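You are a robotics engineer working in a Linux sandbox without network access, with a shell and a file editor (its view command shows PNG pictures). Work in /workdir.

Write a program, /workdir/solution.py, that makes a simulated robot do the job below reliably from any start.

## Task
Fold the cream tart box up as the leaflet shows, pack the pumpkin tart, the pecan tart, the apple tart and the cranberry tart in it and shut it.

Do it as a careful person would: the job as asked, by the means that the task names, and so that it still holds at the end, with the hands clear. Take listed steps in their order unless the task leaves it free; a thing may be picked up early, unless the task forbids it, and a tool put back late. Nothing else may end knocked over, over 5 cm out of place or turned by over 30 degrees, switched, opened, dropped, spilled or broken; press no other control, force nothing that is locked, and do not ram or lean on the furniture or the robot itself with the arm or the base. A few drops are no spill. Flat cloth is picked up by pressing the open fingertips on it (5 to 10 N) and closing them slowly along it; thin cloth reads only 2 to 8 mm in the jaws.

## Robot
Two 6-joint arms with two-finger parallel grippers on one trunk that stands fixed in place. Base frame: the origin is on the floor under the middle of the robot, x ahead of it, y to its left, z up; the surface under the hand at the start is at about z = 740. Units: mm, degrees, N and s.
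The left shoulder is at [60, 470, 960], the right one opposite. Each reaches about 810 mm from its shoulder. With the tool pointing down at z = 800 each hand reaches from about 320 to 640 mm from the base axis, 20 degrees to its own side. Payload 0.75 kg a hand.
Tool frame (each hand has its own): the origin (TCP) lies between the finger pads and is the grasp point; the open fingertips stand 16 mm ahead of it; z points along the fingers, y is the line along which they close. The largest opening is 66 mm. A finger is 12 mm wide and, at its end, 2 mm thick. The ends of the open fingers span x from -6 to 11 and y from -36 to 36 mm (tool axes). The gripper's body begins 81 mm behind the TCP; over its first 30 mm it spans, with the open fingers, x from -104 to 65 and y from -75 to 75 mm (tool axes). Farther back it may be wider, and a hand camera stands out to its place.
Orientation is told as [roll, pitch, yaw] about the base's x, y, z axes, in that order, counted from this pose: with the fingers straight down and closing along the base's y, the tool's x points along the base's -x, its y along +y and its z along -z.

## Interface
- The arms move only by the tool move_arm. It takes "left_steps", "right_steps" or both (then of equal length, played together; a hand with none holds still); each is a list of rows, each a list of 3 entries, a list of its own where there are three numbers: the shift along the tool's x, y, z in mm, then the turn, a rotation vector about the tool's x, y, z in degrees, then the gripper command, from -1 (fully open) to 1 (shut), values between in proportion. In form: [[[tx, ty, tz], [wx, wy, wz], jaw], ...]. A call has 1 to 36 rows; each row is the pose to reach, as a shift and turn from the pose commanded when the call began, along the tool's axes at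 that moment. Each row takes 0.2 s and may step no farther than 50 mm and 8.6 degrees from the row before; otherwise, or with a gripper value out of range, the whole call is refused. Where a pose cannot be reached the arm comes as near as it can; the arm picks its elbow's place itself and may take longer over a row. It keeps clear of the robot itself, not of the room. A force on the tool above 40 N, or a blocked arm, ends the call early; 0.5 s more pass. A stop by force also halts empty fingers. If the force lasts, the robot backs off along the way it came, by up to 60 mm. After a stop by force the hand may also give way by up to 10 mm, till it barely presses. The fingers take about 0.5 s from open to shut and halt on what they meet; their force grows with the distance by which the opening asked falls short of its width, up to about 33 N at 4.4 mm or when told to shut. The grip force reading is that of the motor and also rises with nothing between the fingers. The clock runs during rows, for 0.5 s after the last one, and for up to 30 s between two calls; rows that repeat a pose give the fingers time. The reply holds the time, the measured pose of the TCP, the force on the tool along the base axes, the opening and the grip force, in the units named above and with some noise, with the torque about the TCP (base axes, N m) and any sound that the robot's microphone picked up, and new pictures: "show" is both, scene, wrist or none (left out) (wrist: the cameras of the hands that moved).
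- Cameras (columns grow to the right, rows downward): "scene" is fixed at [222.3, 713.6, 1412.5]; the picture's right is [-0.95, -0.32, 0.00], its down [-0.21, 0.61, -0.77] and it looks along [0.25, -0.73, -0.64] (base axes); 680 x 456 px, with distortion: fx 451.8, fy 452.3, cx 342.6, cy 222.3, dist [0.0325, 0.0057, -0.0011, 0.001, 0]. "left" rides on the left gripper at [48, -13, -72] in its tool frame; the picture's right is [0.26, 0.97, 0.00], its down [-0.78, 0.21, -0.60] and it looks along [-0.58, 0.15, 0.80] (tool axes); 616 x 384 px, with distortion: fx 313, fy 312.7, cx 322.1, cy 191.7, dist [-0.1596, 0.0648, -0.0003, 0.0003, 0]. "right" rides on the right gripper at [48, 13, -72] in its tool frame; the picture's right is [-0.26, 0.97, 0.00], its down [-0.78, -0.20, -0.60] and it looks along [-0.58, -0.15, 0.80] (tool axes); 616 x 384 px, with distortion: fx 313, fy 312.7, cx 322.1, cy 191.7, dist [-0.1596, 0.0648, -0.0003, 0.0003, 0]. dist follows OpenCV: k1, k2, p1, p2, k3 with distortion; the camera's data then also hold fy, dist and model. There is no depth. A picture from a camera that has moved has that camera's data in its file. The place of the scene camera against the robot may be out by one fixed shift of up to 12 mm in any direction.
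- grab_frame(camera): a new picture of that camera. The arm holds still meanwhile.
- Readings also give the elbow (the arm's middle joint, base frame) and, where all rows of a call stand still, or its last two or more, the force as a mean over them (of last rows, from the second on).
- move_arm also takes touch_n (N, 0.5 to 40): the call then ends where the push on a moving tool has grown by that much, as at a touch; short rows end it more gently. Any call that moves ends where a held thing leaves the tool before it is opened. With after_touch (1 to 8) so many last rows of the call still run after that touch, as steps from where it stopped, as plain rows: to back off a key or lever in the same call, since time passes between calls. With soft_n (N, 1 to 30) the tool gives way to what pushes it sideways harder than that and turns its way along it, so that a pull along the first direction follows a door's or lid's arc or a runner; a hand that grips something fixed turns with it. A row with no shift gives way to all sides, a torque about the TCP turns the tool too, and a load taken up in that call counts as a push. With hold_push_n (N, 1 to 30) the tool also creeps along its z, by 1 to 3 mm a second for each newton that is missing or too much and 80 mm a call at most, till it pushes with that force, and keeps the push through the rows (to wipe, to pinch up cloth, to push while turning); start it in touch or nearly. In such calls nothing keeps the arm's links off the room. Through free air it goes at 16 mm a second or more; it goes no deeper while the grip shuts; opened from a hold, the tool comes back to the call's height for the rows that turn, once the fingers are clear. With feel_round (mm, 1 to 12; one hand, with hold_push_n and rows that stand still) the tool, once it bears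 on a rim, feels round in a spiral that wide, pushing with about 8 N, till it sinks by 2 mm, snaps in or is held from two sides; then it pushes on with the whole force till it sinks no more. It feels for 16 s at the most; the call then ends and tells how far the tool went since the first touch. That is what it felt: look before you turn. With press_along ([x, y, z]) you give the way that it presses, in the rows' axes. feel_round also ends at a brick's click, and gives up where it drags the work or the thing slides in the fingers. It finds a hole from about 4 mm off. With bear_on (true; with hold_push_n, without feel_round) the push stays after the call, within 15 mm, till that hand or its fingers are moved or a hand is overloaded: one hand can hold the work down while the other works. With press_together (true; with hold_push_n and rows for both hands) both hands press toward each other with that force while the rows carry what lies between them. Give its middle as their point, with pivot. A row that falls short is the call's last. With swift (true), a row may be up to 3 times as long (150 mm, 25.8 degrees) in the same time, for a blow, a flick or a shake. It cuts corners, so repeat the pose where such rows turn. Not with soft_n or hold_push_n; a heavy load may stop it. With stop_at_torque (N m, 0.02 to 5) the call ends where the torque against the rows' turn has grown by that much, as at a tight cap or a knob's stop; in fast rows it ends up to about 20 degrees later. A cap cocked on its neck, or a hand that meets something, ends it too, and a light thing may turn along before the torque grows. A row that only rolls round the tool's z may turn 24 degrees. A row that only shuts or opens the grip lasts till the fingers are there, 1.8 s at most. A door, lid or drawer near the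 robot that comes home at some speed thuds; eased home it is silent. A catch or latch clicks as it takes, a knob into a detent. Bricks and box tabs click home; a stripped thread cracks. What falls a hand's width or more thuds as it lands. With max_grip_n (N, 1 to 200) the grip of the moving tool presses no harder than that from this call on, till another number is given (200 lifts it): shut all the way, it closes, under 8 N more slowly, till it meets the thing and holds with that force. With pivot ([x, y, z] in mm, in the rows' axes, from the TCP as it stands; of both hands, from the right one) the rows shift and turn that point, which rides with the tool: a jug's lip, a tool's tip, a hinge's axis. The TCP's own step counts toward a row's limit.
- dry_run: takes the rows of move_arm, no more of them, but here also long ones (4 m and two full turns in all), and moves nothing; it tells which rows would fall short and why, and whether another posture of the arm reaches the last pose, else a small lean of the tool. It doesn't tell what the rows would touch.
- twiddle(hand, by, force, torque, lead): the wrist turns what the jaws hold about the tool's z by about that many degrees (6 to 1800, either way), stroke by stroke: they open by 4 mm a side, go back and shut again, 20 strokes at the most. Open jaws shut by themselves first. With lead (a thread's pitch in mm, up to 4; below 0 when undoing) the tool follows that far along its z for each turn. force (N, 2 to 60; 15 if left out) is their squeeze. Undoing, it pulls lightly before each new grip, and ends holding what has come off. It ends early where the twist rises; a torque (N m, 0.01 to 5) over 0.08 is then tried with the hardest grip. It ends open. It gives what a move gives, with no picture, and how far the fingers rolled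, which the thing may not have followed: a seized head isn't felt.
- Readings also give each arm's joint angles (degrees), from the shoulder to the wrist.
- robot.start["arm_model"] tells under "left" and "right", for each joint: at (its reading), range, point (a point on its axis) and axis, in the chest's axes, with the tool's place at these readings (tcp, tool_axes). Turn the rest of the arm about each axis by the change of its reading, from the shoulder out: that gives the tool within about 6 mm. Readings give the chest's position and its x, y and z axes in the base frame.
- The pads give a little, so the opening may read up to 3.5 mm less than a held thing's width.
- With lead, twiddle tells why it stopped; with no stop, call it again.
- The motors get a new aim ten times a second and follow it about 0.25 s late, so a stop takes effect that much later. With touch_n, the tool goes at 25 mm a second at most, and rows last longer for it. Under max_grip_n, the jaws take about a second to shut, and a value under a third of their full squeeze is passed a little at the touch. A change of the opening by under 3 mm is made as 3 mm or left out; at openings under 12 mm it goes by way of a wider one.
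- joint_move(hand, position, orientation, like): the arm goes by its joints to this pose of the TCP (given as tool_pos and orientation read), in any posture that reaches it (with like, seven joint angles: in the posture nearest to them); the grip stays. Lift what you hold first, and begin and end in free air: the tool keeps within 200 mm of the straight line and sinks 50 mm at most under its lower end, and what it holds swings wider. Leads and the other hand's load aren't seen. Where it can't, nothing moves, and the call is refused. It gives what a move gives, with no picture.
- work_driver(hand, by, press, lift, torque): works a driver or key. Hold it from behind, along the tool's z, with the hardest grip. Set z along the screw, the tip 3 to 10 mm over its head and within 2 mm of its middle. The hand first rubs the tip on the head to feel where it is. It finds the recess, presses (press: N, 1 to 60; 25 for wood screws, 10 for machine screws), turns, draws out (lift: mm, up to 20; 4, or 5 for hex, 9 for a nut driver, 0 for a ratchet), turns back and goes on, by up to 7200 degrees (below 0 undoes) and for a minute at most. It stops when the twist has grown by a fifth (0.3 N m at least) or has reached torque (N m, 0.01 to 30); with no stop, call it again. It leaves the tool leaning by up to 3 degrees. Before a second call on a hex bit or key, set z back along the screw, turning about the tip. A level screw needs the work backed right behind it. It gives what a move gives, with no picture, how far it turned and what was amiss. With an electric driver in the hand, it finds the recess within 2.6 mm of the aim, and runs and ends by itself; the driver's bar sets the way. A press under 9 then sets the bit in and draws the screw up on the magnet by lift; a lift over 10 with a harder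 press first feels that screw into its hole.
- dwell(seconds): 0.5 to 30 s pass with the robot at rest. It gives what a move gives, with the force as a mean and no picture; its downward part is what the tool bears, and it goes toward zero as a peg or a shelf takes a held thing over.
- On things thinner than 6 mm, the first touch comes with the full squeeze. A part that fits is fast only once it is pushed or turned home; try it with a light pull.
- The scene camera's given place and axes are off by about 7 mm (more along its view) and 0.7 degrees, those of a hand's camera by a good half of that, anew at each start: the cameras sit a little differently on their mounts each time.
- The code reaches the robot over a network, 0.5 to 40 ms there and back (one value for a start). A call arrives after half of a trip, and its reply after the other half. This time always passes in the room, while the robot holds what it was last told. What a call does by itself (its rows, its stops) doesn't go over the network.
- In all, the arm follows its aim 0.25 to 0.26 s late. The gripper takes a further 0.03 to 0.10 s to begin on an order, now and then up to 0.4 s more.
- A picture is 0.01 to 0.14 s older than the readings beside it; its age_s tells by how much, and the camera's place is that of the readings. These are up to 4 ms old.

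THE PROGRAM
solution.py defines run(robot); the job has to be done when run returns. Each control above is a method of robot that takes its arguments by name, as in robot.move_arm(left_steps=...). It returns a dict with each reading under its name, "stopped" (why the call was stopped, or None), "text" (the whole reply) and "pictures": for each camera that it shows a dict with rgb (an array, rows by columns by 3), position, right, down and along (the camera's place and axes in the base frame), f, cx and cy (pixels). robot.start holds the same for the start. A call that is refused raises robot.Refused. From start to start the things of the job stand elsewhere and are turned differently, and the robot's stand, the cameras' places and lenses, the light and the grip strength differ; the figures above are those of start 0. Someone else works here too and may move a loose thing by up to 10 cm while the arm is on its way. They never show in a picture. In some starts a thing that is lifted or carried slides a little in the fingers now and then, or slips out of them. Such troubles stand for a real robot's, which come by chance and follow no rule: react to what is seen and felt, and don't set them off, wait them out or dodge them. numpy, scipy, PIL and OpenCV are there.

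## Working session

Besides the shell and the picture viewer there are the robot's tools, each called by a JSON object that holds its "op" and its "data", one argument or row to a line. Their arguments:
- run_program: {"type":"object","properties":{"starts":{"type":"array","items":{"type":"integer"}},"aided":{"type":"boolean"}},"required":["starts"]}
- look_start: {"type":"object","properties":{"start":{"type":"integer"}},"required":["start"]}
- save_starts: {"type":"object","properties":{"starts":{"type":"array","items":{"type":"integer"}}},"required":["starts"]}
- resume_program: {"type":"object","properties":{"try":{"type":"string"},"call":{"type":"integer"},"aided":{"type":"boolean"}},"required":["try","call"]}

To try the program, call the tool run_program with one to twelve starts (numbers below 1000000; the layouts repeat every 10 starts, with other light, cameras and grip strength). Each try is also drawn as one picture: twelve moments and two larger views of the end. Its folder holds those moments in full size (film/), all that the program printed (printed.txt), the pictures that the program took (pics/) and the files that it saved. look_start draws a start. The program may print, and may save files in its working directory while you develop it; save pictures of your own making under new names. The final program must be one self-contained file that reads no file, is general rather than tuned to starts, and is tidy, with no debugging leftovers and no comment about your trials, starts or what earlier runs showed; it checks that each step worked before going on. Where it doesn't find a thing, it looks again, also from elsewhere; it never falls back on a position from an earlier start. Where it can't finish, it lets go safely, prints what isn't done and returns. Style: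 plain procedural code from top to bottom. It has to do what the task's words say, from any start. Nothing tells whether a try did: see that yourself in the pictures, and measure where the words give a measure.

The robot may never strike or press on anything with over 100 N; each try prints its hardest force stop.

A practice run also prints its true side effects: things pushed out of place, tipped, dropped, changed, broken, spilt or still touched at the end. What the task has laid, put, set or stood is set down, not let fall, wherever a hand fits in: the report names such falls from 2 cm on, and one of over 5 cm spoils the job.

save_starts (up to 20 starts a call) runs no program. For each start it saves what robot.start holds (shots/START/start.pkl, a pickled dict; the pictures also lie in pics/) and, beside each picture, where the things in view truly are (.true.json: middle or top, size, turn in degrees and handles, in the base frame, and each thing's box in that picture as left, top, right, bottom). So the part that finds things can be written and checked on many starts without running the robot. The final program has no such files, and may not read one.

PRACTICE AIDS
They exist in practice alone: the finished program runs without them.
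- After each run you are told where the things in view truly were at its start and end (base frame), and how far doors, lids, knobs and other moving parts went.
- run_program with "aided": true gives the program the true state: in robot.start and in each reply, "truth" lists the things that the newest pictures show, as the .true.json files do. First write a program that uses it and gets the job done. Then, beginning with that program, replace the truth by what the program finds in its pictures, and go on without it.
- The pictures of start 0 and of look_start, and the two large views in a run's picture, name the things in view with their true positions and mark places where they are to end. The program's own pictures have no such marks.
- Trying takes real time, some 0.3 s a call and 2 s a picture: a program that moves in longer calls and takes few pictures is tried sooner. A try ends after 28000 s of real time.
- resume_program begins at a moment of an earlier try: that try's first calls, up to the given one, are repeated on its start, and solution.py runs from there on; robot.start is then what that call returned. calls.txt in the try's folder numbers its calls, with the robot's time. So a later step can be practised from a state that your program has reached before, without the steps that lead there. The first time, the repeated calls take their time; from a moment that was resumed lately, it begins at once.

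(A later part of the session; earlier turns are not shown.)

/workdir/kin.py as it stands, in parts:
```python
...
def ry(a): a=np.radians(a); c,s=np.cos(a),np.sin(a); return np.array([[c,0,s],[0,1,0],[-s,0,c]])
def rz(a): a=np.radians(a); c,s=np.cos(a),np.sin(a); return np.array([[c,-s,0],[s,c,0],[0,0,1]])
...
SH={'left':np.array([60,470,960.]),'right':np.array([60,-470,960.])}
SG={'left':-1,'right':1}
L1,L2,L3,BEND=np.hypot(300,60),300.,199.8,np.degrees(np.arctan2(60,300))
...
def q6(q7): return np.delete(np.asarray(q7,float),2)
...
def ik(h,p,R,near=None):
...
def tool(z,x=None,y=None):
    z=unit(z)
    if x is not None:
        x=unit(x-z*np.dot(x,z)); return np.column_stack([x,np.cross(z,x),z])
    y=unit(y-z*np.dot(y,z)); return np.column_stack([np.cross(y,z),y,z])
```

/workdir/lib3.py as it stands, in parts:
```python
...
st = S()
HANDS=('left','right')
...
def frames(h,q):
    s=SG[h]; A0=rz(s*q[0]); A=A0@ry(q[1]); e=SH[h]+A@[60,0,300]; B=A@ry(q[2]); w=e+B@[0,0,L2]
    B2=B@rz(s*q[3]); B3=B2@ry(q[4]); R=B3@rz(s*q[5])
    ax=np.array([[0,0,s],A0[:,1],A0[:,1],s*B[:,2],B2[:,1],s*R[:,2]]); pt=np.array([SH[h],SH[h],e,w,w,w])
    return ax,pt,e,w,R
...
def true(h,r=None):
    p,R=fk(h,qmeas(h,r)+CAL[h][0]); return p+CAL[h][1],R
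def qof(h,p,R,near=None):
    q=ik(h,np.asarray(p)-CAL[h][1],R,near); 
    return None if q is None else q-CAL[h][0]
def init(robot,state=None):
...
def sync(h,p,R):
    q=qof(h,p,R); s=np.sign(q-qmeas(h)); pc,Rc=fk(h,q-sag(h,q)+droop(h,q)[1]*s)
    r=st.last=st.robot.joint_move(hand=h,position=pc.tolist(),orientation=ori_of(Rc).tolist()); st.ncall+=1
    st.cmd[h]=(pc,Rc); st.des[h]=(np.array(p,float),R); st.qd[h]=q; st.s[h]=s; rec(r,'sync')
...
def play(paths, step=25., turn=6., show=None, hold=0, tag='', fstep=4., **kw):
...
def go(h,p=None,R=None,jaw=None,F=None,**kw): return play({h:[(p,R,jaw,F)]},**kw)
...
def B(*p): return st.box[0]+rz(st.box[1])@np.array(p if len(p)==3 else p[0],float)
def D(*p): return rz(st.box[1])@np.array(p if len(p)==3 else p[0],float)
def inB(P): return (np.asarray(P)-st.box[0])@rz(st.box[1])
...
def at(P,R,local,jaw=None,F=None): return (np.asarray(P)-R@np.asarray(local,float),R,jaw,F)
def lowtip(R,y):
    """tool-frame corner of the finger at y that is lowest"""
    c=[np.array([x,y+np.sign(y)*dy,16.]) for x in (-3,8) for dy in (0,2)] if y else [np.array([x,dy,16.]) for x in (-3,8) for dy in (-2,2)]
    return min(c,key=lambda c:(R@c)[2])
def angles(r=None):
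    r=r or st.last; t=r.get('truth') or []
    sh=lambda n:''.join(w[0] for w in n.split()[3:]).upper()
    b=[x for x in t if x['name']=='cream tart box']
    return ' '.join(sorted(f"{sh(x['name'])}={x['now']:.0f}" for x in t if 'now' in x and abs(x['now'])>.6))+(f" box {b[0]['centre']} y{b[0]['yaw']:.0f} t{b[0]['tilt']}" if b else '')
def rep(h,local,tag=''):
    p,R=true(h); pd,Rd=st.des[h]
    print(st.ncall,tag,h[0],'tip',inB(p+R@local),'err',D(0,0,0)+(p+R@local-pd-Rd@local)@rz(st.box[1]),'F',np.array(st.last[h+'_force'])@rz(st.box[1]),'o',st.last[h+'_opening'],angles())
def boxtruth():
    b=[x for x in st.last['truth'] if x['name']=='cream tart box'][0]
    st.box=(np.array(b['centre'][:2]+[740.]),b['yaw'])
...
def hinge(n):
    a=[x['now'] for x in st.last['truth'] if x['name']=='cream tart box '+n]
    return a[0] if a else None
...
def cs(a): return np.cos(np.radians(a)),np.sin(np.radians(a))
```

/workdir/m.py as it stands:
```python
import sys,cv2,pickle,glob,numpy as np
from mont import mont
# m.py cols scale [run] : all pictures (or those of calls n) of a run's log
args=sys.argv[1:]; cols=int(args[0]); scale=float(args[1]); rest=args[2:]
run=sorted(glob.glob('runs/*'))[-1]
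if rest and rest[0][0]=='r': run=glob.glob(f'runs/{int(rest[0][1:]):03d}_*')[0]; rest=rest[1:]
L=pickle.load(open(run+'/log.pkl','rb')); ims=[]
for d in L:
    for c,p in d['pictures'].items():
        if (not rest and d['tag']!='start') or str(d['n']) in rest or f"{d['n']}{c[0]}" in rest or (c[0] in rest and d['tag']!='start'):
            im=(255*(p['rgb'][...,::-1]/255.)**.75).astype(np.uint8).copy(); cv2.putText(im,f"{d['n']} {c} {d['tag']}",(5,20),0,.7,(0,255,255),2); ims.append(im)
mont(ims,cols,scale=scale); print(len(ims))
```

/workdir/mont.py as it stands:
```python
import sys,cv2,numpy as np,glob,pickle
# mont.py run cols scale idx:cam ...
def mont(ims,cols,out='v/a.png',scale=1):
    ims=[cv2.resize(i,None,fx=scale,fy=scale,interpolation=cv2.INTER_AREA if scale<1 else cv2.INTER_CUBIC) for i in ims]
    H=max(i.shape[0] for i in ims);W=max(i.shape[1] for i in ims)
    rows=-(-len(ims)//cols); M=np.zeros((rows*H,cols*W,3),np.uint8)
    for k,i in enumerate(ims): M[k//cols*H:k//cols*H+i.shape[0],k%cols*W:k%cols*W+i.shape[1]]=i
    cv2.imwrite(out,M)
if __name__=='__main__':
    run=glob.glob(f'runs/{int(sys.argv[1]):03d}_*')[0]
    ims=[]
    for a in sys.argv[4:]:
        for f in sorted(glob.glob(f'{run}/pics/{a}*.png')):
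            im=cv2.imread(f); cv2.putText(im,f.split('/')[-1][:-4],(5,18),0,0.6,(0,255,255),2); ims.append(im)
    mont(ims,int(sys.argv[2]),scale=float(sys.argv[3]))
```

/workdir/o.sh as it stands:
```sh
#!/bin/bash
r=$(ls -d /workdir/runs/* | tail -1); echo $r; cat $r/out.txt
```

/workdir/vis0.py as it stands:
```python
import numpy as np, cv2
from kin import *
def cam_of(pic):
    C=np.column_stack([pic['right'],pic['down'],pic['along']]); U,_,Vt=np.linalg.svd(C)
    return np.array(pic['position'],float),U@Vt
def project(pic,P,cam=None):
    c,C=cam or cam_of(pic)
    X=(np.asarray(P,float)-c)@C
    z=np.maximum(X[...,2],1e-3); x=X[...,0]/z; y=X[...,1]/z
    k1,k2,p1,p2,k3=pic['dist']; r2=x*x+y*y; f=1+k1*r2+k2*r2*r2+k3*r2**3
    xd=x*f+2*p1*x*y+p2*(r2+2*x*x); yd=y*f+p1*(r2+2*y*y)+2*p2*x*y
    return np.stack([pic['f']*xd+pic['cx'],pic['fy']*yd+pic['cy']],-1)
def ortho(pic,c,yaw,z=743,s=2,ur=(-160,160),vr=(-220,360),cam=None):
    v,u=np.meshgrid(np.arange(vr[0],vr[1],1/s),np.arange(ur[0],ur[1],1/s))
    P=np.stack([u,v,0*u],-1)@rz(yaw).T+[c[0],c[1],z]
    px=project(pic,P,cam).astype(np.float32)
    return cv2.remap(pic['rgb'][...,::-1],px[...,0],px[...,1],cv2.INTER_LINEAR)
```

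{"op": "run_program", "data": {
  "starts": [0],
  "aided": true
}}

```text
start 0: the program ran to its end; ended at 87 s after 64 calls; force stops 0; side effects: tart box is still touched; picture: runs/015_start0/film.png
truly, at the start (base frame, mm): cream tart box middle [425.0, 19.0, 741.0], turned 13.0 degrees; pumpkin tart middle [360.0, -273.0, 762.0], turned -77.0 degrees; cream tart box inside top [424.0, 21.0, 743.0], turned 13.0 degrees; pecan tart middle [379.0, -356.0, 762.0], turned -37.0 degrees; apple tart middle [454.0, -252.0, 762.0], turned 3.0 degrees; cranberry tart middle [472.0, -335.0, 762.0], turned 43.0 degrees; cream tart box left side middle [321.0, -5.0, 741.0], turned to 0.0 degrees (shut 90.0, open 0.0); cream tart box left front ear middle [345.0, -110.0, 741.0], turned to -0.0 degrees (shut 90.0, open 0.0); cream tart box left back ear middle [296.0, 99.0, 741.0], turned to 0.0 degrees (shut 90.0, open 0.0); cream tart box front wall middle [449.0, -85.0, 741.0], turned to -0.0 degrees (shut 90.0, open 0.0); cream tart box back wall middle [400.0, 124.0, 741.0], turned to -0.0 degrees (shut 90.0, open 0.0); cream tart box wall top middle [456.0, -113.0, 741.0], turned to -0.0 degrees (shut 90.0, open 0.0); cream tart box inner wall middle [463.0, -141.0, 741.0], turned to -0.0 degrees (shut 90.0, open 0.0); cream tart box left lid wing middle [282.0, 204.0, 741.0], turned to 0.0 degrees (shut 90.0, open 0.0); serving board middle [416.0, -304.0, 746.0], turned -77.0 degrees; cream tart box right side middle [529.0, 44.0, 741.0], turned to -0.0 degrees (shut 90.0, open 0.0)
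truly, at the end (base frame, mm): cream tart box middle [424.0, 19.0, 741.0], turned 13.0 degrees; pumpkin tart middle [360.0, -273.0, 762.0], turned -77.0 degrees; cream tart box inside top [424.0, 21.0, 743.0], turned 13.0 degrees; pecan tart middle [379.0, -356.0, 762.0], turned -37.0 degrees; apple tart middle [454.0, -252.0, 762.0], turned 3.0 degrees; cranberry tart middle [472.0, -335.0, 762.0], turned 43.0 degrees; cream tart box front wall middle [449.0, -85.0, 742.0], turned to 0.0 degrees (shut 90.0, open 0.0); cream tart box right back ear middle [504.0, 148.0, 742.0], turned to 0.0 degrees (shut 90.0, open 0.0); cream tart box wall top middle [456.0, -113.0, 742.0], turned to -0.0 degrees (shut 90.0, open 0.0); cream tart box right side middle [529.0, 44.0, 742.0], turned to 0.3 degrees (shut 90.0, open 0.0); cream tart box right front ear middle [554.0, -61.0, 742.0], turned to 0.0 degrees (shut 90.0, open 0.0); cream tart box inner wall middle [463.0, -141.0, 742.0], turned to -0.0 degrees (shut 90.0, open 0.0); cream tart box back wall middle [399.0, 123.0, 741.0], turned to 0.0 degrees (shut 90.0, open 0.0); cream tart box left side middle [320.0, -6.0, 742.0], turned to 0.0 degrees (shut 90.0, open 0.0); cream tart box left front ear middle [345.0, -110.0, 742.0], turned to 0.0 degrees (shut 90.0, open 0.0); cream tart box right lid wing middle [469.0, 248.0, 742.0], turned to 0.0 degrees (shut 90.0, open 0.0)
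truly, parts that move: cream tart box left side turns from 90 (shut) to 0 (open) degrees: 0 at the start, 0 to 0 on the way, 0 at the end; cream tart box left front ear turns from 90 (shut) to 0 (open) degrees: -0 at the start, -0 to -0 on the way, 0 at the end; cream tart box left back ear turns from 90 (shut) to 0 (open) degrees: 0 at the start, 0 to 0 on the way, 0 at the end; cream tart box front wall turns from 90 (shut) to 0 (open) degrees: -0 at the start, -0 to -0 on the way, 0 at the end; cream tart box back wall turns from 90 (shut) to 0 (open) degrees: -0 at the start, -0 to -0 on the way, 0 at the end; cream tart box wall top turns from 90 (shut) to 0 (open) degrees: -0 at the start, -0 to -0 on the way, -0 at the end; cream tart box inner wall turns from 90 (shut) to 0 (open) degrees: -0 at the start, -0 to -0 on the way, -0 at the end; cream tart box left lid wing turns from 90 (shut) to 0 (open) degrees: 0 at the start, 0 to 0 on the way, 0 at the end
```

```bash
cd /workdir; ./o.sh | cut -c1-110
```

```text
/workdir/runs/015_start0
4 hold r tip [ 20.6 -40.    3.4] err [0.6 0.  0.4] F [ 0.6  0.4 15.5] o 0.0  box [425.0, 19.0, 741.0] y13 t0
theta 0 40 6
7 down l tip [138.5  64.5   0.7] err [ 1.5 -0.5  1.7] F [-2.4  4.8  4.3] o 66.0  box [425.0, 19.0, 741.0] y13 
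8 push l tip [133.2  66.2   0. ] err [1.2 1.2 1. ] F [ 4.3 -1.6  5.5] o 65.5  box [425.0, 19.0, 741.0] y13 t0
9 arc 4 l tip [130.5  66.6   0.5] err [-1.6  1.6 -2. ] F [ 7.  -2.8 -2.5] o 66.0  box [425.0, 19.0, 741.0] y13
0.0
10 arc 8 l tip [118.9  59.3   1.1] err [-12.8  -5.7  -5. ] F [ 3.6 -2.4 -3. ] o 66.0  box [425.0, 19.0, 741.0]
-0.0
11 arc 12 l tip [118.9  59.5   4.5] err [-12.2  -5.5  -5. ] F [ 3.8 -2.9 -3.5] o 66.0  box [425.0, 19.0, 741.0
-0.0
12 arc 16 l tip [118.4  60.    9. ] err [-11.8  -5.   -4. ] F [ 4.3 -2.8 -2.7] o 66.0  box [425.0, 19.0, 741.0
-0.0
13 arc 20 l tip [117.5  60.7  11.6] err [-11.7  -4.3  -4.7] F [ 3.3 -4.5 -3.8] o 66.0  box [425.0, 19.0, 741.0
-0.0
14 arc 25 l tip [117.1  60.9  16.5] err [-10.4  -4.1  -3.9] F [ 3.2 -2.9 -3.6] o 66.0  box [425.0, 19.0, 741.0
0.0
15 arc 30 l tip [113.6  60.1  20. ] err [-11.8  -4.9  -4.3] F [ 3.9 -2.7 -3.8] o 66.0  box [425.0, 19.0, 741.0
0.0
16 arc 35 l tip [111.6  60.   24.6] err [-11.4  -5.   -3.5] F [ 4.  -3.2 -2.9] o 66.0  box [425.0, 19.0, 741.0
0.0
17 arc 40 l tip [110.4  59.8  28.2] err [-10.   -5.2  -3.4] F [ 5.2 -3.4 -3.6] o 66.0  box [425.0, 19.0, 741.0
0.0
18 arc 50 l tip [106.   61.9  34. ] err [-8.1 -3.1 -3.8] F [ 3.1 -3.2 -2.5] o 66.0  box [425.0, 19.0, 741.0] y
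0.0
19 off l tip [124.8  65.3  50.6] err [0.9 0.3 0.1] F [-0.  -0.1 -2.4] o 66.0  box [425.0, 19.0, 741.0] y13 t0
theta -8 40 6
22 down l tip [139.6  63.6   7.8] err [ 2.6 -1.4  8.8] F [-5.6  8.5 13.7] o 66.0  box [425.0, 19.0, 741.0] y13
23 push l tip [137.5  64.6   7.8] err [ 5.5 -0.4  8.8] F [ 6.6 -1.7  8.3] o 65.0  box [425.0, 19.0, 741.0] y13
24 arc 4 l tip [131.9  63.4   8.3] err [-0.1 -1.6  5.8] F [ 5.5 -2.6  1.2] o 65.5  box [425.0, 19.0, 741.0] y1
0.0
25 arc 8 l tip [127.8  61.9   7.7] err [-3.9 -3.1  1.6] F [ 4.1 -2.9 -1.2] o 65.8  box [425.0, 19.0, 741.0] y1
0.0
26 arc 12 l tip [123.3  61.6   7.5] err [-7.7 -3.4 -2. ] F [ 3.2 -2.6 -2. ] o 65.8  box [425.0, 19.0, 741.0] y
0.0
27 arc 16 l tip [118.5  59.5   8.3] err [-11.7  -5.5  -4.7] F [ 2.6 -3.1 -3.7] o 66.0  box [425.0, 19.0, 741.0
0.0
28 arc 20 l tip [117.   59.6  10.9] err [-12.1  -5.4  -5.4] F [ 2.  -2.9 -3.9] o 66.0  box [425.0, 19.0, 741.0
0.0
29 arc 25 l tip [116.3  59.9  16.2] err [-11.1  -5.1  -4.2] F [ 2.7 -3.2 -4.6] o 66.0  box [425.0, 19.0, 741.0
0.0
30 arc 30 l tip [115.   60.1  19.6] err [-10.4  -4.9  -4.8] F [ 2.4 -3.2 -3.6] o 66.0  box [425.0, 19.0, 741.0
0.0
31 arc 35 l tip [111.9  60.4  24.6] err [-11.1  -4.6  -3.5] F [ 2.6 -3.5 -4.1] o 66.0  box [425.0, 19.0, 741.0
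0.0
32 arc 40 l tip [111.8  60.8  28.1] err [-8.5 -4.2 -3.5] F [ 4.2 -3.6 -2.8] o 66.0  box [425.0, 19.0, 741.0] y
0.0
33 arc 50 l tip [106.   62.   34.6] err [-8.1 -3.  -3.3] F [ 3.2 -3.  -3. ] o 66.0  box [425.0, 19.0, 741.0] y
0.0
34 off l tip [123.9  66.2  50.9] err [-0.1  1.2  0.3] F [ 0.6 -0.8 -3.2] o 66.0  box [425.0, 19.0, 741.0] y13 
theta 4 20 6
37 down l tip [137.3  65.3  -1.7] err [ 0.3  0.3 -0.7] F [ 0.5 -0.3  2.3] o 66.0  box [425.0, 19.0, 741.0] y13
38 push l tip [130.7  64.1  -1.4] err [-1.3 -0.9 -0.4] F [ 4.7 -1.4  4.2] o 66.0  box [425.0, 19.0, 741.0] y13
39 arc 4 l tip [130.6  66.9   0.4] err [-1.4  1.9 -2.2] F [ 8.6 -4.8 -2.3] o 66.0 RS=1 box [424.0, 19.0, 741.0
0.9
40 arc 8 l tip [118.1  58.7   2.2] err [-13.6  -6.3  -3.8] F [ 3.8 -5.5 -3.5] o 66.0  box [424.0, 19.0, 741.0]
0.3
41 arc 12 l tip [117.3  59.2   5. ] err [-13.8  -5.8  -4.5] F [ 4.6 -5.8 -3.4] o 66.0  box [424.0, 19.0, 741.0
0.3
42 arc 16 l tip [117.3  59.    8.4] err [-12.9  -6.   -4.5] F [ 4.3 -4.8 -3.7] o 66.0  box [424.0, 19.0, 741.0
0.3
43 arc 20 l tip [116.7  59.4  11.8] err [-12.5  -5.6  -4.6] F [ 4.1 -5.1 -2.3] o 66.0  box [424.0, 19.0, 741.0
0.3
44 arc 25 l tip [116.1  60.1  15.9] err [-11.3  -4.9  -4.5] F [ 4.7 -4.5 -1.9] o 66.0  box [424.0, 19.0, 741.0
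0.3
45 arc 30 l tip [114.4  60.7  19.7] err [-11.   -4.3  -4.7] F [ 4.3 -4.  -2.5] o 66.0  box [424.0, 19.0, 741.0
0.3
46 arc 35 l tip [113.3  60.2  23.5] err [-9.7 -4.8 -4.6] F [ 4.7 -5.  -2.2] o 66.0  box [424.0, 19.0, 741.0] y
0.3
47 arc 40 l tip [110.6  61.8  28.3] err [-9.7 -3.2 -3.3] F [ 4.7 -5.6 -2.1] o 66.0  box [424.0, 19.0, 741.0] y
0.3
48 arc 50 l tip [107.   61.   34.8] err [-7.1 -4.  -3. ] F [ 5.1 -4.9 -1.9] o 66.0  box [424.0, 19.0, 741.0] y
0.3
49 off l tip [124.6  65.3  49.2] err [ 0.7  0.3 -1.4] F [-0.3 -0.9 -2.7] o 66.0  box [424.0, 19.0, 741.0] y13 
theta 30 50 6
52 down l tip [141.8  64.3   7. ] err [ 4.8 -0.7  8. ] F [-5.   4.7 10.2] o 66.0  box [424.0, 19.0, 741.0] y13
53 push l tip [137.6  66.4   9.6] err [ 5.6  1.4 10.6] F [ 2.1  2.3 11.7] o 66.0  box [424.0, 19.0, 741.0] y13
54 arc 4 l tip [120.3  55.2   7.5] err [-11.8  -9.8   4.9] F [ 3.8 -2.7 -1.1] o 66.0  box [424.0, 19.0, 741.0]
0.3
55 arc 8 l tip [118.9  56.    7.7] err [-12.8  -9.    1.6] F [ 6.5 -4.3 -1.5] o 66.0  box [424.0, 19.0, 741.0]
0.3
56 arc 12 l tip [117.1  57.2   7.2] err [-13.9  -7.8  -2.3] F [ 6.7 -5.1 -3.4] o 66.0  box [424.0, 19.0, 741.0
0.3
57 arc 16 l tip [117.2  56.8  10.6] err [-13.   -8.2  -2.4] F [ 6.6 -4.7 -3.8] o 66.0  box [424.0, 19.0, 741.0
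0.3
58 arc 20 l tip [115.3  58.6  13.9] err [-13.9  -6.4  -2.4] F [ 6.6 -5.6 -3.7] o 66.0  box [424.0, 19.0, 741.0
0.3
59 arc 25 l tip [116.   58.2  17.4] err [-11.4  -6.8  -3.1] F [ 5.8 -5.4 -3.3] o 66.0  box [424.0, 19.0, 741.0
0.3
60 arc 30 l tip [114.6  59.5  21.7] err [-10.8  -5.5  -2.7] F [ 6.2 -5.5 -3.5] o 66.0  box [424.0, 19.0, 741.0
0.3
61 arc 35 l tip [114.   60.   26.8] err [-9.1 -5.  -1.2] F [ 6.6 -4.4 -3.9] o 66.0  box [424.0, 19.0, 741.0] y
0.3
62 arc 40 l tip [112.2  60.2  29.8] err [-8.1 -4.8 -1.8] F [ 7.1 -4.3 -3. ] o 66.0  box [424.0, 19.0, 741.0] y
0.3
63 arc 50 l tip [107.4  61.1  36.8] err [-6.6 -3.9 -1.1] F [ 6.9 -5.  -3.2] o 66.0  box [424.0, 19.0, 741.0] y
0.3
64 off l tip [124.3  66.4  49.2] err [ 0.4  1.4 -1.3] F [-4.1  3.2  1.2] o 66.0  box [424.0, 19.0, 741.0] y13 
```

```bash
cd /workdir; python3 - <<'E'
s=open('lib3.py').read()
a=s.index('def rep('); b=s.index('def boxtruth')
s=s[:a]+'''def rep(h,local,tag='',box=False):
    p,R=true(h); pd,Rd=st.des[h]; f=lambda v:','.join(f'{x:.1f}' for x in v)
    a=angles()
    print(st.ncall,tag,h[0],f(inB(p+R@local)),'e',f((p+R@local-pd-Rd@local)@rz(st.box[1])),'F',','.join(f'{x:.0f}' for x in np.array(st.last[h+'_force'])@rz(st.box[1])),a if box else a.split(' box')[0])
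'''+s[b:]
open('lib3.py','w').write(s)
E
cat > solution.py <<'E'
import sys; sys.path.insert(0,'/workdir')
from lib3 import *
@guard
def run(robot):
    init(robot)
    Rl=tool(D(0,-.55,-.8),x=D(0,1,0)); hl=lowtip(Rl,0)
    sync('left',*at(B(0,50,80),Rl,hl)[:2])
    play({'left':[at(B(30,10,15),Rl,hl,1)]},hold=2)
    play({'left':[at(B(30,10,3),Rl,hl,1),at(B(30,10,3),Rl,hl,1,[0,0,-10])]},step=4,hold=1); rep('left',hl,'hold')
    h='right'
    for name,U,v0,r,th,F in (('right front ear',102,78,59.2,25,4),('inner wall',0,138.7,48.5,25,4)):
        z=D(0.2,cs(th)[1],-cs(th)[0])
        R=tool(z,y=D(0,1,0)); c=lowtip(R,-33); c[1]=-33
        P=lambda r,a:B(U,-v0-r*cs(a)[0],r*cs(a)[1]-.5)
        w=at(P(r+8,0)+[0,0,60],R,c,-1,[0,0,0])
        if U: sync(h,*w[:2])
        play({h:[w,at(P(r+6,0)+[0,0,10],R,c)]})
        play({h:[at(P(r+5,0),R,c,-1)]},step=3,hold=2); rep(h,c,'down')
        play({h:[at(P(r,0),R,c),at(P(r,0),R,c,-1,D(0,F,0))]},step=2,fstep=2,hold=1); rep(h,c,'push')
        a0=0
        for a in (5,10,20,30,40,50,60):
            play({h:[at(P(r,a),R,c,-1,D(0,F*cs(a)[0],-F*cs(a)[1]*.5))]},step=3,show='both' if a==20 else None); rep(h,c,f'arc {a}')
            if hinge(name)<max(a0-1,a/5-2): break
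            a0=hinge(name)
        play({h:[at(P(r+16,a),R,c,-1,[0,0,0])]},hold=2); rep(h,c,'off',True)
        go(h,st.des[h][0]+[0,0,50])
E
```

```text
(no output)
```

{"op": "run_program", "data": {
  "starts": [0],
  "aided": true
}}

```text
start 0: the program ran to its end; ended at 29 s after 20 calls; force stops 0; side effects: tart box is still touched; picture: runs/016_start0/film.png
truly, at the start (base frame, mm): cream tart box middle [425.0, 19.0, 741.0], turned 13.0 degrees; pumpkin tart middle [360.0, -273.0, 762.0], turned -77.0 degrees; cream tart box inside top [424.0, 21.0, 743.0], turned 13.0 degrees; pecan tart middle [379.0, -356.0, 762.0], turned -37.0 degrees; apple tart middle [454.0, -252.0, 762.0], turned 3.0 degrees; cranberry tart middle [472.0, -335.0, 762.0], turned 43.0 degrees; cream tart box left side middle [321.0, -5.0, 741.0], turned to 0.0 degrees (shut 90.0, open 0.0); cream tart box left front ear middle [345.0, -110.0, 741.0], turned to -0.0 degrees (shut 90.0, open 0.0); cream tart box left back ear middle [296.0, 99.0, 741.0], turned to 0.0 degrees (shut 90.0, open 0.0); cream tart box front wall middle [449.0, -85.0, 741.0], turned to -0.0 degrees (shut 90.0, open 0.0); cream tart box back wall middle [400.0, 124.0, 741.0], turned to -0.0 degrees (shut 90.0, open 0.0); cream tart box wall top middle [456.0, -113.0, 741.0], turned to -0.0 degrees (shut 90.0, open 0.0); cream tart box inner wall middle [463.0, -141.0, 741.0], turned to -0.0 degrees (shut 90.0, open 0.0); cream tart box left lid wing middle [282.0, 204.0, 741.0], turned to 0.0 degrees (shut 90.0, open 0.0); serving board middle [416.0, -304.0, 746.0], turned -77.0 degrees; cream tart box right side middle [529.0, 44.0, 741.0], turned to -0.0 degrees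 (shut 90.0, open 0.0)
truly, at the end (base frame, mm): cream tart box middle [425.0, 20.0, 741.0], turned 13.0 degrees; pumpkin tart middle [360.0, -273.0, 762.0], turned -77.0 degrees; cream tart box inside top [424.0, 21.0, 743.0], turned 13.0 degrees; pecan tart middle [379.0, -356.0, 762.0], turned -37.0 degrees; apple tart middle [454.0, -252.0, 762.0], turned 3.0 degrees; cranberry tart middle [472.0, -335.0, 762.0], turned 43.0 degrees; cream tart box right side middle [529.0, 44.0, 742.0], turned to 0.0 degrees (shut 90.0, open 0.0); cream tart box inner wall middle [463.0, -141.0, 743.0], turned to 1.3 degrees (shut 90.0, open 0.0); cream tart box back wall middle [400.0, 124.0, 741.0], turned to 0.0 degrees (shut 90.0, open 0.0); cream tart box wall top middle [456.0, -113.0, 742.0], turned to 1.2 degrees (shut 90.0, open 0.0); cream tart box right back ear middle [504.0, 148.0, 742.0], turned to 0.0 degrees (shut 90.0, open 0.0); cream tart box front wall middle [449.0, -85.0, 742.0], turned to 0.3 degrees (shut 90.0, open 0.0); cream tart box right front ear middle [554.0, -61.0, 742.0], turned to 1.2 degrees (shut 90.0, open 0.0); cream tart box left side middle [321.0, -5.0, 742.0], turned to 0.0 degrees (shut 90.0, open 0.0); cream tart box left front ear middle [345.0, -110.0, 742.0], turned to 0.0 degrees (shut 90.0, open 0.0); cream tart box left back ear middle [296.0, 99.0, 742.0], turned to 0.0 degrees (shut 90.0, open 0.0)
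truly, parts that move: cream tart box left side turns from 90 (shut) to 0 (open) degrees: 0 at the start, 0 to 0 on the way, 0 at the end; cream tart box left front ear turns from 90 (shut) to 0 (open) degrees: -0 at the start, -0 to -0 on the way, 0 at the end; cream tart box left back ear turns from 90 (shut) to 0 (open) degrees: 0 at the start, 0 to 0 on the way, 0 at the end; cream tart box front wall turns from 90 (shut) to 0 (open) degrees: -0 at the start, -0 to 2.5 on the way, 0.3 at the end; cream tart box back wall turns from 90 (shut) to 0 (open) degrees: -0 at the start, -0 to -0 on the way, 0 at the end; cream tart box wall top turns from 90 (shut) to 0 (open) degrees: -0 at the start, -0 to 1.2 on the way, 1.2 at the end; cream tart box inner wall turns from 90 (shut) to 0 (open) degrees: -0 at the start, -0 to 1.3 on the way, 1.3 at the end; cream tart box left lid wing turns from 90 (shut) to 0 (open) degrees: 0 at the start, 0 to 0 on the way, 0 at the end
```

```bash
cd /workdir; ./o.sh | cut -c1-110
```

```text
/workdir/runs/016_start0
3 hold l 31.0,10.2,2.0 e 1.0,0.2,-1.0 F 1,-0,16 
6 down r 103.6,-141.6,1.7 e 1.6,0.6,2.2 F -8,-4,4 
7 push r 104.1,-136.7,2.4 e 2.1,0.5,2.9 F -6,-4,-0 
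8 arc 5 r 102.2,-132.3,6.9 e 0.2,4.7,2.2 F 5,2,-1 RFE=1
9 arc 10 r 100.0,-123.6,13.9 e -2.0,12.7,4.1 F 7,3,-3 RFE=1
10 arc 20 r 99.9,-123.3,22.5 e -2.1,10.4,2.7 F 4,1,-3 RFE=1
11 off r 103.3,-151.2,25.9 e 1.3,-2.5,0.7 F 8,3,-2 RFE=1 box [425.0, 19.0, 741.0] y13 t0
14 down r -2.2,-193.2,1.9 e -2.2,-1.0,2.4 F -12,-5,12 RFE=1
15 push r 1.2,-187.7,2.0 e 1.2,-0.5,2.5 F -4,-5,3 RFE=1
16 arc 5 r 0.9,-187.6,2.9 e 0.9,-0.6,-0.8 F 1,-2,-3 FW=1 RFE=1
17 arc 10 r 1.3,-187.4,7.9 e 1.3,-0.9,-0.0 F 1,-1,-4 FW=2 IW=1 RFE=1 WT=1
18 arc 20 r -2.8,-176.1,16.5 e -2.8,8.2,0.4 F 1,-0,-2 IW=1 RFE=1 WT=1
19 off r -0.2,-199.6,21.2 e -0.2,-0.3,-0.3 F 5,2,-3 IW=1 RFE=1 WT=1 box [425.0, 20.0, 741.0] y13 t0
```

```bash
cd /workdir; sed -i "s/={x\['now'\]:.0f}/={x['now']:.1f}/; s/abs(x\['now'\])>.6/abs(x['now'])>.45/" lib3.py; cat > solution.py <<'E'
import sys; sys.path.insert(0,'/workdir')
from lib3 import *
@guard
def run(robot):
    init(robot)
    Rr=tool(D(.3,.55,-.8),x=D(0,-1,0)); hr=lowtip(Rr,0)
    sync('right',*at(B(-10,-50,80),Rr,hr)[:2])
    play({'right':[at(B(20,-10,15),Rr,hr,1)]},hold=2)
    play({'right':[at(B(20,-10,3),Rr,hr,1),at(B(20,-10,3),Rr,hr,1,[0,0,-14])]},step=4,hold=1); rep('right',hr,'hold')
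    h='left'; first=True
    for pit,az in ((33,35),(42,35)):
        print('pitch',pit,az)
        z=D(-cs(pit)[0]*cs(az)[1],-cs(pit)[0]*cs(az)[0],-cs(pit)[1])
        for sg in (1,-1):
            R=tool(z,y=np.array([0,0,sg])); c=np.array([2.5,-35*sg,16]); c[0]=min((-3,8),key=lambda x:(R[:,0]*x)@D(1,0,0)); V=60
            print(sg,qof(h,*at(B(140,V,0),R,c)[:2]))
        sg=1; R=tool(z,y=np.array([0,0,sg])); c=np.array([2.5,-35*sg,16]); c[0]=min((-3,8),key=lambda x:(R[:,0]*x)@D(1,0,0))
        if first: sync(h,*at(B(140,V,60),R,c)[:2]); first=False
        play({h:[at(B(140,V,30),R,c,-1,[0,0,0])]})
        play({h:[at(B(139,V,8),R,c,-1)]},step=8)
        play({h:[at(B(138,V,-1),R,c,-1),at(B(138,V,-1),R,c,-1,[0,0,-8])]},step=3,hold=2); rep(h,c,'down')
        for u,F in ((133,3),(132,6),(131,9),(130,12),(128,15),(124,15)):
            play({h:[at(B(u,V,-1),R,c,-1,D(-F,0,-8))]},step=2,fstep=2,hold=1,show='both' if u==130 else None); rep(h,c,'push',True)
            if hinge('right side')>4: break
        if hinge('right side')>4: break
        play({h:[at(B(140,V,0),R,c,-1,[0,0,0]),at(B(140,V,20),R,c)]},step=5)
E
```

```text
(no output)
```

{"op": "run_program", "data": {
  "starts": [0],
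  "aided": true
}}

```text
start 0: the program ran to its end; ended at 9 s after 4 calls; force stops 1, the hardest at 40 N; side effects: none; picture: runs/017_start0/film.png
truly, at the start (base frame, mm): cream tart box middle [425.0, 19.0, 741.0], turned 13.0 degrees; pumpkin tart middle [360.0, -273.0, 762.0], turned -77.0 degrees; cream tart box inside top [424.0, 21.0, 743.0], turned 13.0 degrees; pecan tart middle [379.0, -356.0, 762.0], turned -37.0 degrees; apple tart middle [454.0, -252.0, 762.0], turned 3.0 degrees; cranberry tart middle [472.0, -335.0, 762.0], turned 43.0 degrees; cream tart box left side middle [321.0, -5.0, 741.0], turned to 0.0 degrees (shut 90.0, open 0.0); cream tart box left front ear middle [345.0, -110.0, 741.0], turned to -0.0 degrees (shut 90.0, open 0.0); cream tart box left back ear middle [296.0, 99.0, 741.0], turned to 0.0 degrees (shut 90.0, open 0.0); cream tart box front wall middle [449.0, -85.0, 741.0], turned to -0.0 degrees (shut 90.0, open 0.0); cream tart box back wall middle [400.0, 124.0, 741.0], turned to -0.0 degrees (shut 90.0, open 0.0); cream tart box wall top middle [456.0, -113.0, 741.0], turned to -0.0 degrees (shut 90.0, open 0.0); cream tart box inner wall middle [463.0, -141.0, 741.0], turned to -0.0 degrees (shut 90.0, open 0.0); cream tart box left lid wing middle [282.0, 204.0, 741.0], turned to 0.0 degrees (shut 90.0, open 0.0); serving board middle [416.0, -304.0, 746.0], turned -77.0 degrees; cream tart box right side middle [529.0, 44.0, 741.0], turned to -0.0 degrees (shut 90.0, open 0.0)
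truly, at the end (base frame, mm): cream tart box middle [448.0, 1.0, 742.0], turned 13.0 degrees; pumpkin tart middle [360.0, -273.0, 762.0], turned -77.0 degrees; cream tart box inside top [447.0, 3.0, 743.0], turned 13.0 degrees; pecan tart middle [379.0, -356.0, 762.0], turned -37.0 degrees; apple tart middle [454.0, -252.0, 762.0], turned 3.0 degrees; cranberry tart middle [472.0, -335.0, 762.0], turned 43.0 degrees; cream tart box front wall middle [473.0, -103.0, 742.0], turned to 0.1 degrees (shut 90.0, open 0.0); cream tart box right side middle [552.0, 26.0, 742.0], turned to 0.1 degrees (shut 90.0, open 0.0); cream tart box left side middle [343.0, -23.0, 742.0], turned to 0.1 degrees (shut 90.0, open 0.0); cream tart box back wall middle [423.0, 106.0, 742.0], turned to -0.0 degrees (shut 90.0, open 0.0); cream tart box wall top middle [479.0, -131.0, 742.0], turned to 0.0 degrees (shut 90.0, open 0.0); cream tart box right front ear middle [577.0, -79.0, 742.0], turned to 0.1 degrees (shut 90.0, open 0.0); cream tart box left front ear middle [368.0, -128.0, 742.0], turned to 0.1 degrees (shut 90.0, open 0.0); cream tart box right back ear middle [527.0, 130.0, 742.0], turned to 0.1 degrees (shut 90.0, open 0.0); cream tart box inner wall middle [486.0, -159.0, 742.0], turned to 0.0 degrees (shut 90.0, open 0.0); cream tart box left back ear middle [319.0, 80.0, 742.0], turned to 0.1 degrees (shut 90.0, open 0.0)
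truly, parts that move: cream tart box left side turns from 90 (shut) to 0 (open) degrees: 0 at the start, 0 to 0.1 on the way, 0.1 at the end; cream tart box left front ear turns from 90 (shut) to 0 (open) degrees: -0 at the start, -0 to 0.1 on the way, 0.1 at the end; cream tart box left back ear turns from 90 (shut) to 0 (open) degrees: 0 at the start, 0 to 0.1 on the way, 0.1 at the end; cream tart box front wall turns from 90 (shut) to 0 (open) degrees: -0 at the start, -0 to 0.1 on the way, 0.1 at the end; cream tart box back wall turns from 90 (shut) to 0 (open) degrees: -0 at the start, -0 to -0 on the way, -0 at the end; cream tart box wall top turns from 90 (shut) to 0 (open) degrees: -0 at the start, -0 to -0 on the way, 0 at the end; cream tart box inner wall turns from 90 (shut) to 0 (open) degrees: -0 at the start, -0 to -0 on the way, 0 at the end; cream tart box left lid wing turns from 90 (shut) to 0 (open) degrees: 0 at the start, 0 to 0 on the way, 0 at the end
```

```bash
cd /workdir; ./o.sh | cut -c1-130
```

```text
/workdir/runs/017_start0
3 hold r 5.4,-7.2,2.5 e -14.6,2.8,-0.5 F 2,1,22 
pitch 33 35
1 [ 20.9  81.3  19.6  57.5  87.2 164.9]
-1 None
Traceback (most recent call last):
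  File "/workdir/lib3.py", line 122, in run
    try: f(robot)
         ~^^^^^^^
  File "solution.py", line 19, in run
    play({h:[at(B(140,V,30),R,c,-1,[0,0,0])]})
    ~~~~^^^^^^^^^^^^^^^^^^^^^^^^^^^^^^^^^^^^^^
  File "/workdir/lib3.py", line 69, in play
    if q is None or (q<LO).any() or (q>HI).any(): raise RuntimeError(f'unreachable {tag} {h} {p} {reach(h,p,R)} {q}')
                                                  ^^^^^^^^^^^^^^^^^^^^^^^^^^^^^^^^^^^^^^^^^^^^^^^^^^^^^^^^^^^^^^^^^^^
RuntimeError: unreachable  left [548.3 103.3 823.1] 590.2699862206287 [ 20.9  73.5  26.8  57.5  87.5 165.4]
```

```bash
cd /workdir; cat > solution.py <<'E'
import sys; sys.path.insert(0,'/workdir')
from lib3 import *
@guard
def run(robot):
    init(robot)
    Rl=tool(D(0,-.55,-.8),x=D(0,1,0)); hl=lowtip(Rl,0)
    sync('left',*at(B(0,50,80),Rl,hl)[:2])
    play({'left':[at(B(-30,0,15),Rl,hl,1)]},hold=2)
    play({'left':[at(B(-30,0,3),Rl,hl,1),at(B(-30,0,3),Rl,hl,1,[0,0,-12])]},step=4,hold=1); rep('left',hl,'hold')
    h='right'; first=True
    for pit,az in ((33,55),(42,55)):
        print('pitch',pit,az)
        z=D(cs(pit)[0]*cs(az)[1],cs(pit)[0]*cs(az)[0],-cs(pit)[1]); V=-55
        for sg in (1,-1):
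            R=tool(z,y=np.array([0,0,sg])); c=np.array([2.5,-35*sg,16]); c[0]=max((-3,8),key=lambda x:(R[:,0]*x)@D(1,0,0))
            print(sg,qof(h,*at(B(-140,V,0),R,c)[:2]))
        sg=1; R=tool(z,y=np.array([0,0,sg])); c=np.array([2.5,-35*sg,16]); c[0]=max((-3,8),key=lambda x:(R[:,0]*x)@D(1,0,0))
        if first: sync(h,*at(B(-140,V,70),R,c)[:2]); first=False
        play({h:[at(B(-140,V,30),R,c,-1,[0,0,0])]})
        play({h:[at(B(-140,V,8),R,c,-1)]},step=8)
        play({h:[at(B(-139,V,0),R,c,-1),at(B(-139,V,0),R,c,-1,[0,0,-8])]},step=3,hold=2); rep(h,c,'down')
        for u,F in ((133,3),(132,6),(131,9),(130,12),(128,15),(124,15)):
            play({h:[at(B(-u,V,0),R,c,-1,D(F,0,-8))]},step=2,fstep=2,hold=1,show='both' if u==130 else None); rep(h,c,'push',True)
            if hinge('left side')>4: break
        if hinge('left side')>4: break
        play({h:[at(B(-140,V,0),R,c,-1,[0,0,0]),at(B(-140,V,20),R,c)]},step=5)
E
```

```text
(no output)
```

{"op": "run_program", "data": {
  "starts": [0],
  "aided": true
}}

```text
start 0: the program ran to its end; ended at 36 s after 24 calls; force stops 0; side effects: tart box is still touched; picture: runs/018_start0/film.png
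truly, at the start (base frame, mm): cream tart box middle [425.0, 19.0, 741.0], turned 13.0 degrees; pumpkin tart middle [360.0, -273.0, 762.0], turned -77.0 degrees; cream tart box inside top [424.0, 21.0, 743.0], turned 13.0 degrees; pecan tart middle [379.0, -356.0, 762.0], turned -37.0 degrees; apple tart middle [454.0, -252.0, 762.0], turned 3.0 degrees; cranberry tart middle [472.0, -335.0, 762.0], turned 43.0 degrees; cream tart box left side middle [321.0, -5.0, 741.0], turned to 0.0 degrees (shut 90.0, open 0.0); cream tart box left front ear middle [345.0, -110.0, 741.0], turned to -0.0 degrees (shut 90.0, open 0.0); cream tart box left back ear middle [296.0, 99.0, 741.0], turned to 0.0 degrees (shut 90.0, open 0.0); cream tart box front wall middle [449.0, -85.0, 741.0], turned to -0.0 degrees (shut 90.0, open 0.0); cream tart box back wall middle [400.0, 124.0, 741.0], turned to -0.0 degrees (shut 90.0, open 0.0); cream tart box wall top middle [456.0, -113.0, 741.0], turned to -0.0 degrees (shut 90.0, open 0.0); cream tart box inner wall middle [463.0, -141.0, 741.0], turned to -0.0 degrees (shut 90.0, open 0.0); cream tart box left lid wing middle [282.0, 204.0, 741.0], turned to 0.0 degrees (shut 90.0, open 0.0); serving board middle [416.0, -304.0, 746.0], turned -77.0 degrees; cream tart box right side middle [529.0, 44.0, 741.0], turned to -0.0 degrees (shut 90.0, open 0.0)
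truly, at the end (base frame, mm): cream tart box middle [429.0, 23.0, 741.0], turned 14.0 degrees; pumpkin tart middle [360.0, -273.0, 762.0], turned -77.0 degrees; cream tart box inside top [429.0, 24.0, 743.0], turned 14.0 degrees; pecan tart middle [379.0, -356.0, 762.0], turned -37.0 degrees; apple tart middle [454.0, -252.0, 762.0], turned 3.0 degrees; cranberry tart middle [472.0, -335.0, 762.0], turned 43.0 degrees; cream tart box left side middle [325.0, -4.0, 741.0], turned to 0.0 degrees (shut 90.0, open 0.0); cream tart box left front ear middle [352.0, -108.0, 742.0], turned to 0.0 degrees (shut 90.0, open 0.0); cream tart box back wall middle [402.0, 127.0, 741.0], turned to 0.0 degrees (shut 90.0, open 0.0); cream tart box front wall middle [456.0, -81.0, 742.0], turned to 0.0 degrees (shut 90.0, open 0.0); cream tart box left back ear middle [299.0, 99.0, 742.0], turned to 0.1 degrees (shut 90.0, open 0.0); cream tart box right side middle [533.0, 50.0, 742.0], turned to 0.0 degrees (shut 90.0, open 0.0); cream tart box wall top middle [463.0, -109.0, 742.0], turned to -0.0 degrees (shut 90.0, open 0.0); cream tart box inner wall middle [470.0, -137.0, 742.0], turned to -0.0 degrees (shut 90.0, open 0.0); cream tart box right back ear middle [506.0, 153.0, 742.0], turned to 0.0 degrees (shut 90.0, open 0.0); cream tart box right front ear middle [560.0, -55.0, 742.0], turned to 0.0 degrees (shut 90.0, open 0.0)
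truly, parts that move: cream tart box left side turns from 90 (shut) to 0 (open) degrees: 0 at the start, 0 to 0 on the way, 0 at the end; cream tart box left front ear turns from 90 (shut) to 0 (open) degrees: -0 at the start, -0 to -0 on the way, 0 at the end; cream tart box left back ear turns from 90 (shut) to 0 (open) degrees: 0 at the start, 0 to 0.1 on the way, 0.1 at the end; cream tart box front wall turns from 90 (shut) to 0 (open) degrees: -0 at the start, -0 to -0 on the way, 0 at the end; cream tart box back wall turns from 90 (shut) to 0 (open) degrees: -0 at the start, -0 to -0 on the way, 0 at the end; cream tart box wall top turns from 90 (shut) to 0 (open) degrees: -0 at the start, -0 to -0 on the way, -0 at the end; cream tart box inner wall turns from 90 (shut) to 0 (open) degrees: -0 at the start, -0 to -0 on the way, -0 at the end; cream tart box left lid wing turns from 90 (shut) to 0 (open) degrees: 0 at the start, 0 to 0 on the way, 0 at the end
```

```bash
cd /workdir; ./o.sh | cut -c1-130; python3 m.py 2 1
```

```text
/workdir/runs/018_start0
3 hold l -31.8,-0.3,3.2 e -1.8,-0.3,0.2 F -0,1,17 
pitch 33 55
1 [  63.9   35.1  126.4 -158.8   41.5 -102.1]
-1 [  64.8   35.2  126.1 -157.6   41.4   77.3]
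7 down r -134.3,-55.2,2.3 e 4.7,-0.2,2.3 F 1,0,1 
8 push r -131.3,-57.1,0.8 e 1.7,-2.1,0.8 F -11,-7,10  box [425.0, 19.0, 741.0] y13 t0
9 push r -130.6,-56.4,1.0 e 1.4,-1.4,1.0 F -10,-5,5  box [426.0, 20.0, 741.0] y13 t0
10 push r -127.8,-55.8,2.4 e 3.2,-0.8,2.4 F -9,-4,2  box [427.0, 21.0, 741.0] y14 t0
11 push r -111.9,-63.0,6.7 e 18.1,-8.0,6.7 F -1,-2,-0  box [427.0, 21.0, 741.0] y14 t0
12 push r -105.7,-64.3,8.8 e 22.3,-9.3,8.8 F -0,-1,0  box [427.0, 21.0, 741.0] y14 t0
13 push r -100.7,-63.7,9.9 e 23.3,-8.7,9.9 F -2,-2,2  box [427.0, 21.0, 741.0] y14 t0
pitch 42 55
1 [  62.8   32.6  122.  -152.2   26.2 -110. ]
-1 [  63.6   32.7  121.7 -150.6   26.2   69. ]
17 down r -131.7,-57.0,0.0 e 7.3,-2.0,0.0 F 1,0,3 
18 push r -128.7,-55.6,0.1 e 4.3,-0.6,0.1 F -5,-2,2  box [427.0, 21.0, 741.0] y14 t0
19 push r -129.0,-52.9,0.9 e 3.0,2.1,0.9 F -7,-2,1  box [427.0, 21.0, 741.0] y14 t0
20 push r -128.0,-53.4,0.9 e 3.0,1.6,0.9 F -8,-2,0  box [428.0, 22.0, 741.0] y14 t0
21 push r -114.6,-59.0,4.5 e 15.4,-4.0,4.5 F 0,-0,0  box [429.0, 23.0, 741.0] y14 t0
22 push r -102.0,-63.0,8.9 e 26.0,-8.0,8.9 F -2,-1,2  box [429.0, 23.0, 741.0] y14 t0
23 push r -98.5,-64.2,7.7 e 25.5,-9.2,7.7 F -1,-1,3  box [429.0, 23.0, 741.0] y14 t0
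4
```

```bash
cd /workdir; cat > fit4.py <<'E'
import pickle,glob
from lib3 import *
rows={j:[] for j in range(6)}
def gb(h,q):
    ax,pt,e,w,R=frames(h,q); g=np.array([0,0,-9.81e-3])
    t=lambda j,v:np.dot(ax[j],np.cross(v,g))
    A=rz(SG[h]*q[0])@ry(q[1])
    out=[]
    for j in range(6):
        out.append([t(j,e-SH[h])*(j<2), t(j,A[:,0]*100)*(j<2), t(j,w-e)*(j<3), t(j,R[:,2]*100), t(j,R[:,0]*100),t(j,R[:,1]*100)])
    return np.array(out)
data=[]
for run in sorted(glob.glob('runs/01[2-8]*')):
    if '017' in run: continue
    L=pickle.load(open(run+'/log.pkl','rb')); synced=set()
    for d in L:
        if 'left_force' not in d: continue
        for h in HANDS:
            if d['tag']=='sync' and np.linalg.norm(np.array(d[h+'_tool_pos'])-d['st']['cmd'][h][0])<30 and d['n']>0 and h not in synced and not np.allclose(d['st']['cmd'][h][0],L[0]['st']['cmd'][h][0]): synced.add(h)
            if h not in synced: continue
            qm=q6(d[h+'_joint angles']); qc=ik(h,*d['st']['cmd'][h],qm)
            if qc is None or np.abs(qc-qm).max()>8: continue
            ax,pt,e,w,R=frames(h,qm); p=w+R[:,2]*L3
            tau=np.cross(ax,p-pt)@np.array(d[h+'_force'])/1000+ax@np.array(d[h+'_wrist_torque'])
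            data.append((h,qc-qm,tau,gb(h,qm),run,qm))
print(len(data)); np.set_printoptions(precision=3)
for h in HANDS:
  for j in range(6):
    dd=[d for d in data if d[0]==h]
    X=np.array([[d[1][j],*d[3][j],1] for d in dd]); y=np.array([d[2][j] for d in dd])
    ok=np.ones(len(y),bool)
    for it in range(3):
        c=np.linalg.lstsq(X[ok],y[ok],rcond=1e-6)[0]; r=y-X@c; ok=np.abs(r)<3*r[ok].std()
    print(h[0],j+1,'CO',round(-1/c[0],3),c[1:],'rms',r[ok].std().round(3),'of',y.std().round(2),ok.sum(),'dq sd',X[:,0].std().round(2))
E
python3 fit4.py
```

```text
585
l 1 CO 0.803 [ 0.     0.     0.     0.     0.     0.    -0.102] rms 0.515 of 0.81 296 dq sd 0.5
l 2 CO 0.631 [-0.949  5.009 -0.031 -3.838  1.434 -1.461 -4.096] rms 1.582 of 3.56 296 dq sd 1.15
l 3 CO 0.375 [-0.     0.    -1.006 -1.181 -0.383 -1.004  0.934] rms 0.915 of 2.01 298 dq sd 0.55
l 4 CO 2.332 [-0.    -0.     0.    -0.153  0.315  0.041  0.155] rms 0.22 of 0.32 298 dq sd 0.4
l 5 CO 2.759 [-0.     0.     0.     0.085 -0.38  -0.033 -0.453] rms 0.833 of 0.86 298 dq sd 0.34
l 6 CO -3523.845 [-0.     0.     0.    -0.    -0.019 -0.018 -0.005] rms 0.029 of 0.04 291 dq sd 0.4
r 1 CO 1.066 [ 0.     0.     0.     0.     0.     0.    -0.015] rms 0.278 of 0.38 286 dq sd 0.28
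r 2 CO 0.573 [-0.843 -1.728 -2.57  -1.501 -2.614  3.686  4.351] rms 1.19 of 5.21 279 dq sd 1.15
r 3 CO 0.371 [-0.    -0.    -1.291 -0.039 -1.59   1.366  0.587] rms 0.775 of 3.13 283 dq sd 0.73
r 4 CO 3.354 [-0.     0.    -0.    -0.508  0.582  0.466  0.411] rms 0.178 of 0.47 281 dq sd 0.35
r 5 CO 2.207 [-0.     0.     0.    -0.267  0.106  0.363 -0.055] rms 0.474 of 0.58 283 dq sd 0.33
r 6 CO 174.973 [ 0.     0.     0.     0.    -0.028  0.069 -0.009] rms 0.03 of 0.04 280 dq sd 0.31
```

```bash
cd /workdir; cat >> fit4.py <<'E'
from PIL import Image
W=330; im=np.full((2*W,6*W//2*1,3),255,np.uint8); im=np.full((2*W,3*W,3),255,np.uint8)
for j in range(6):
    x=np.array([d[1][j] for d in data]); y=np.array([d[2][j] for d in data]); sx=np.abs(x).max(); sy=np.abs(y).max()
    ox,oy=(j%3)*W,(j//3)*W
    cv2.line(im,(ox,oy+W//2),(ox+W,oy+W//2),(200,200,200)); cv2.line(im,(ox+W//2,oy),(ox+W//2,oy+W),(200,200,200))
    for d,a,b in zip(data,x,y):
        col=(255,0,0) if '012' in d[4] else ((0,0,255) if d[0]=='left' else (0,150,0))
        cv2.circle(im,(int(ox+W/2+a/sx*W*.48),int(oy+W/2-b/sy*W*.48)),1,col,-1)
    cv2.putText(im,f'q{j+1} x{sx:.1f} y{sy:.1f}',(ox+5,oy+15),0,.5,(0,0,0))
cv2.imwrite('v/a.png',im)
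E
python3 fit4.py >/dev/null
```

```text
(no output)
```

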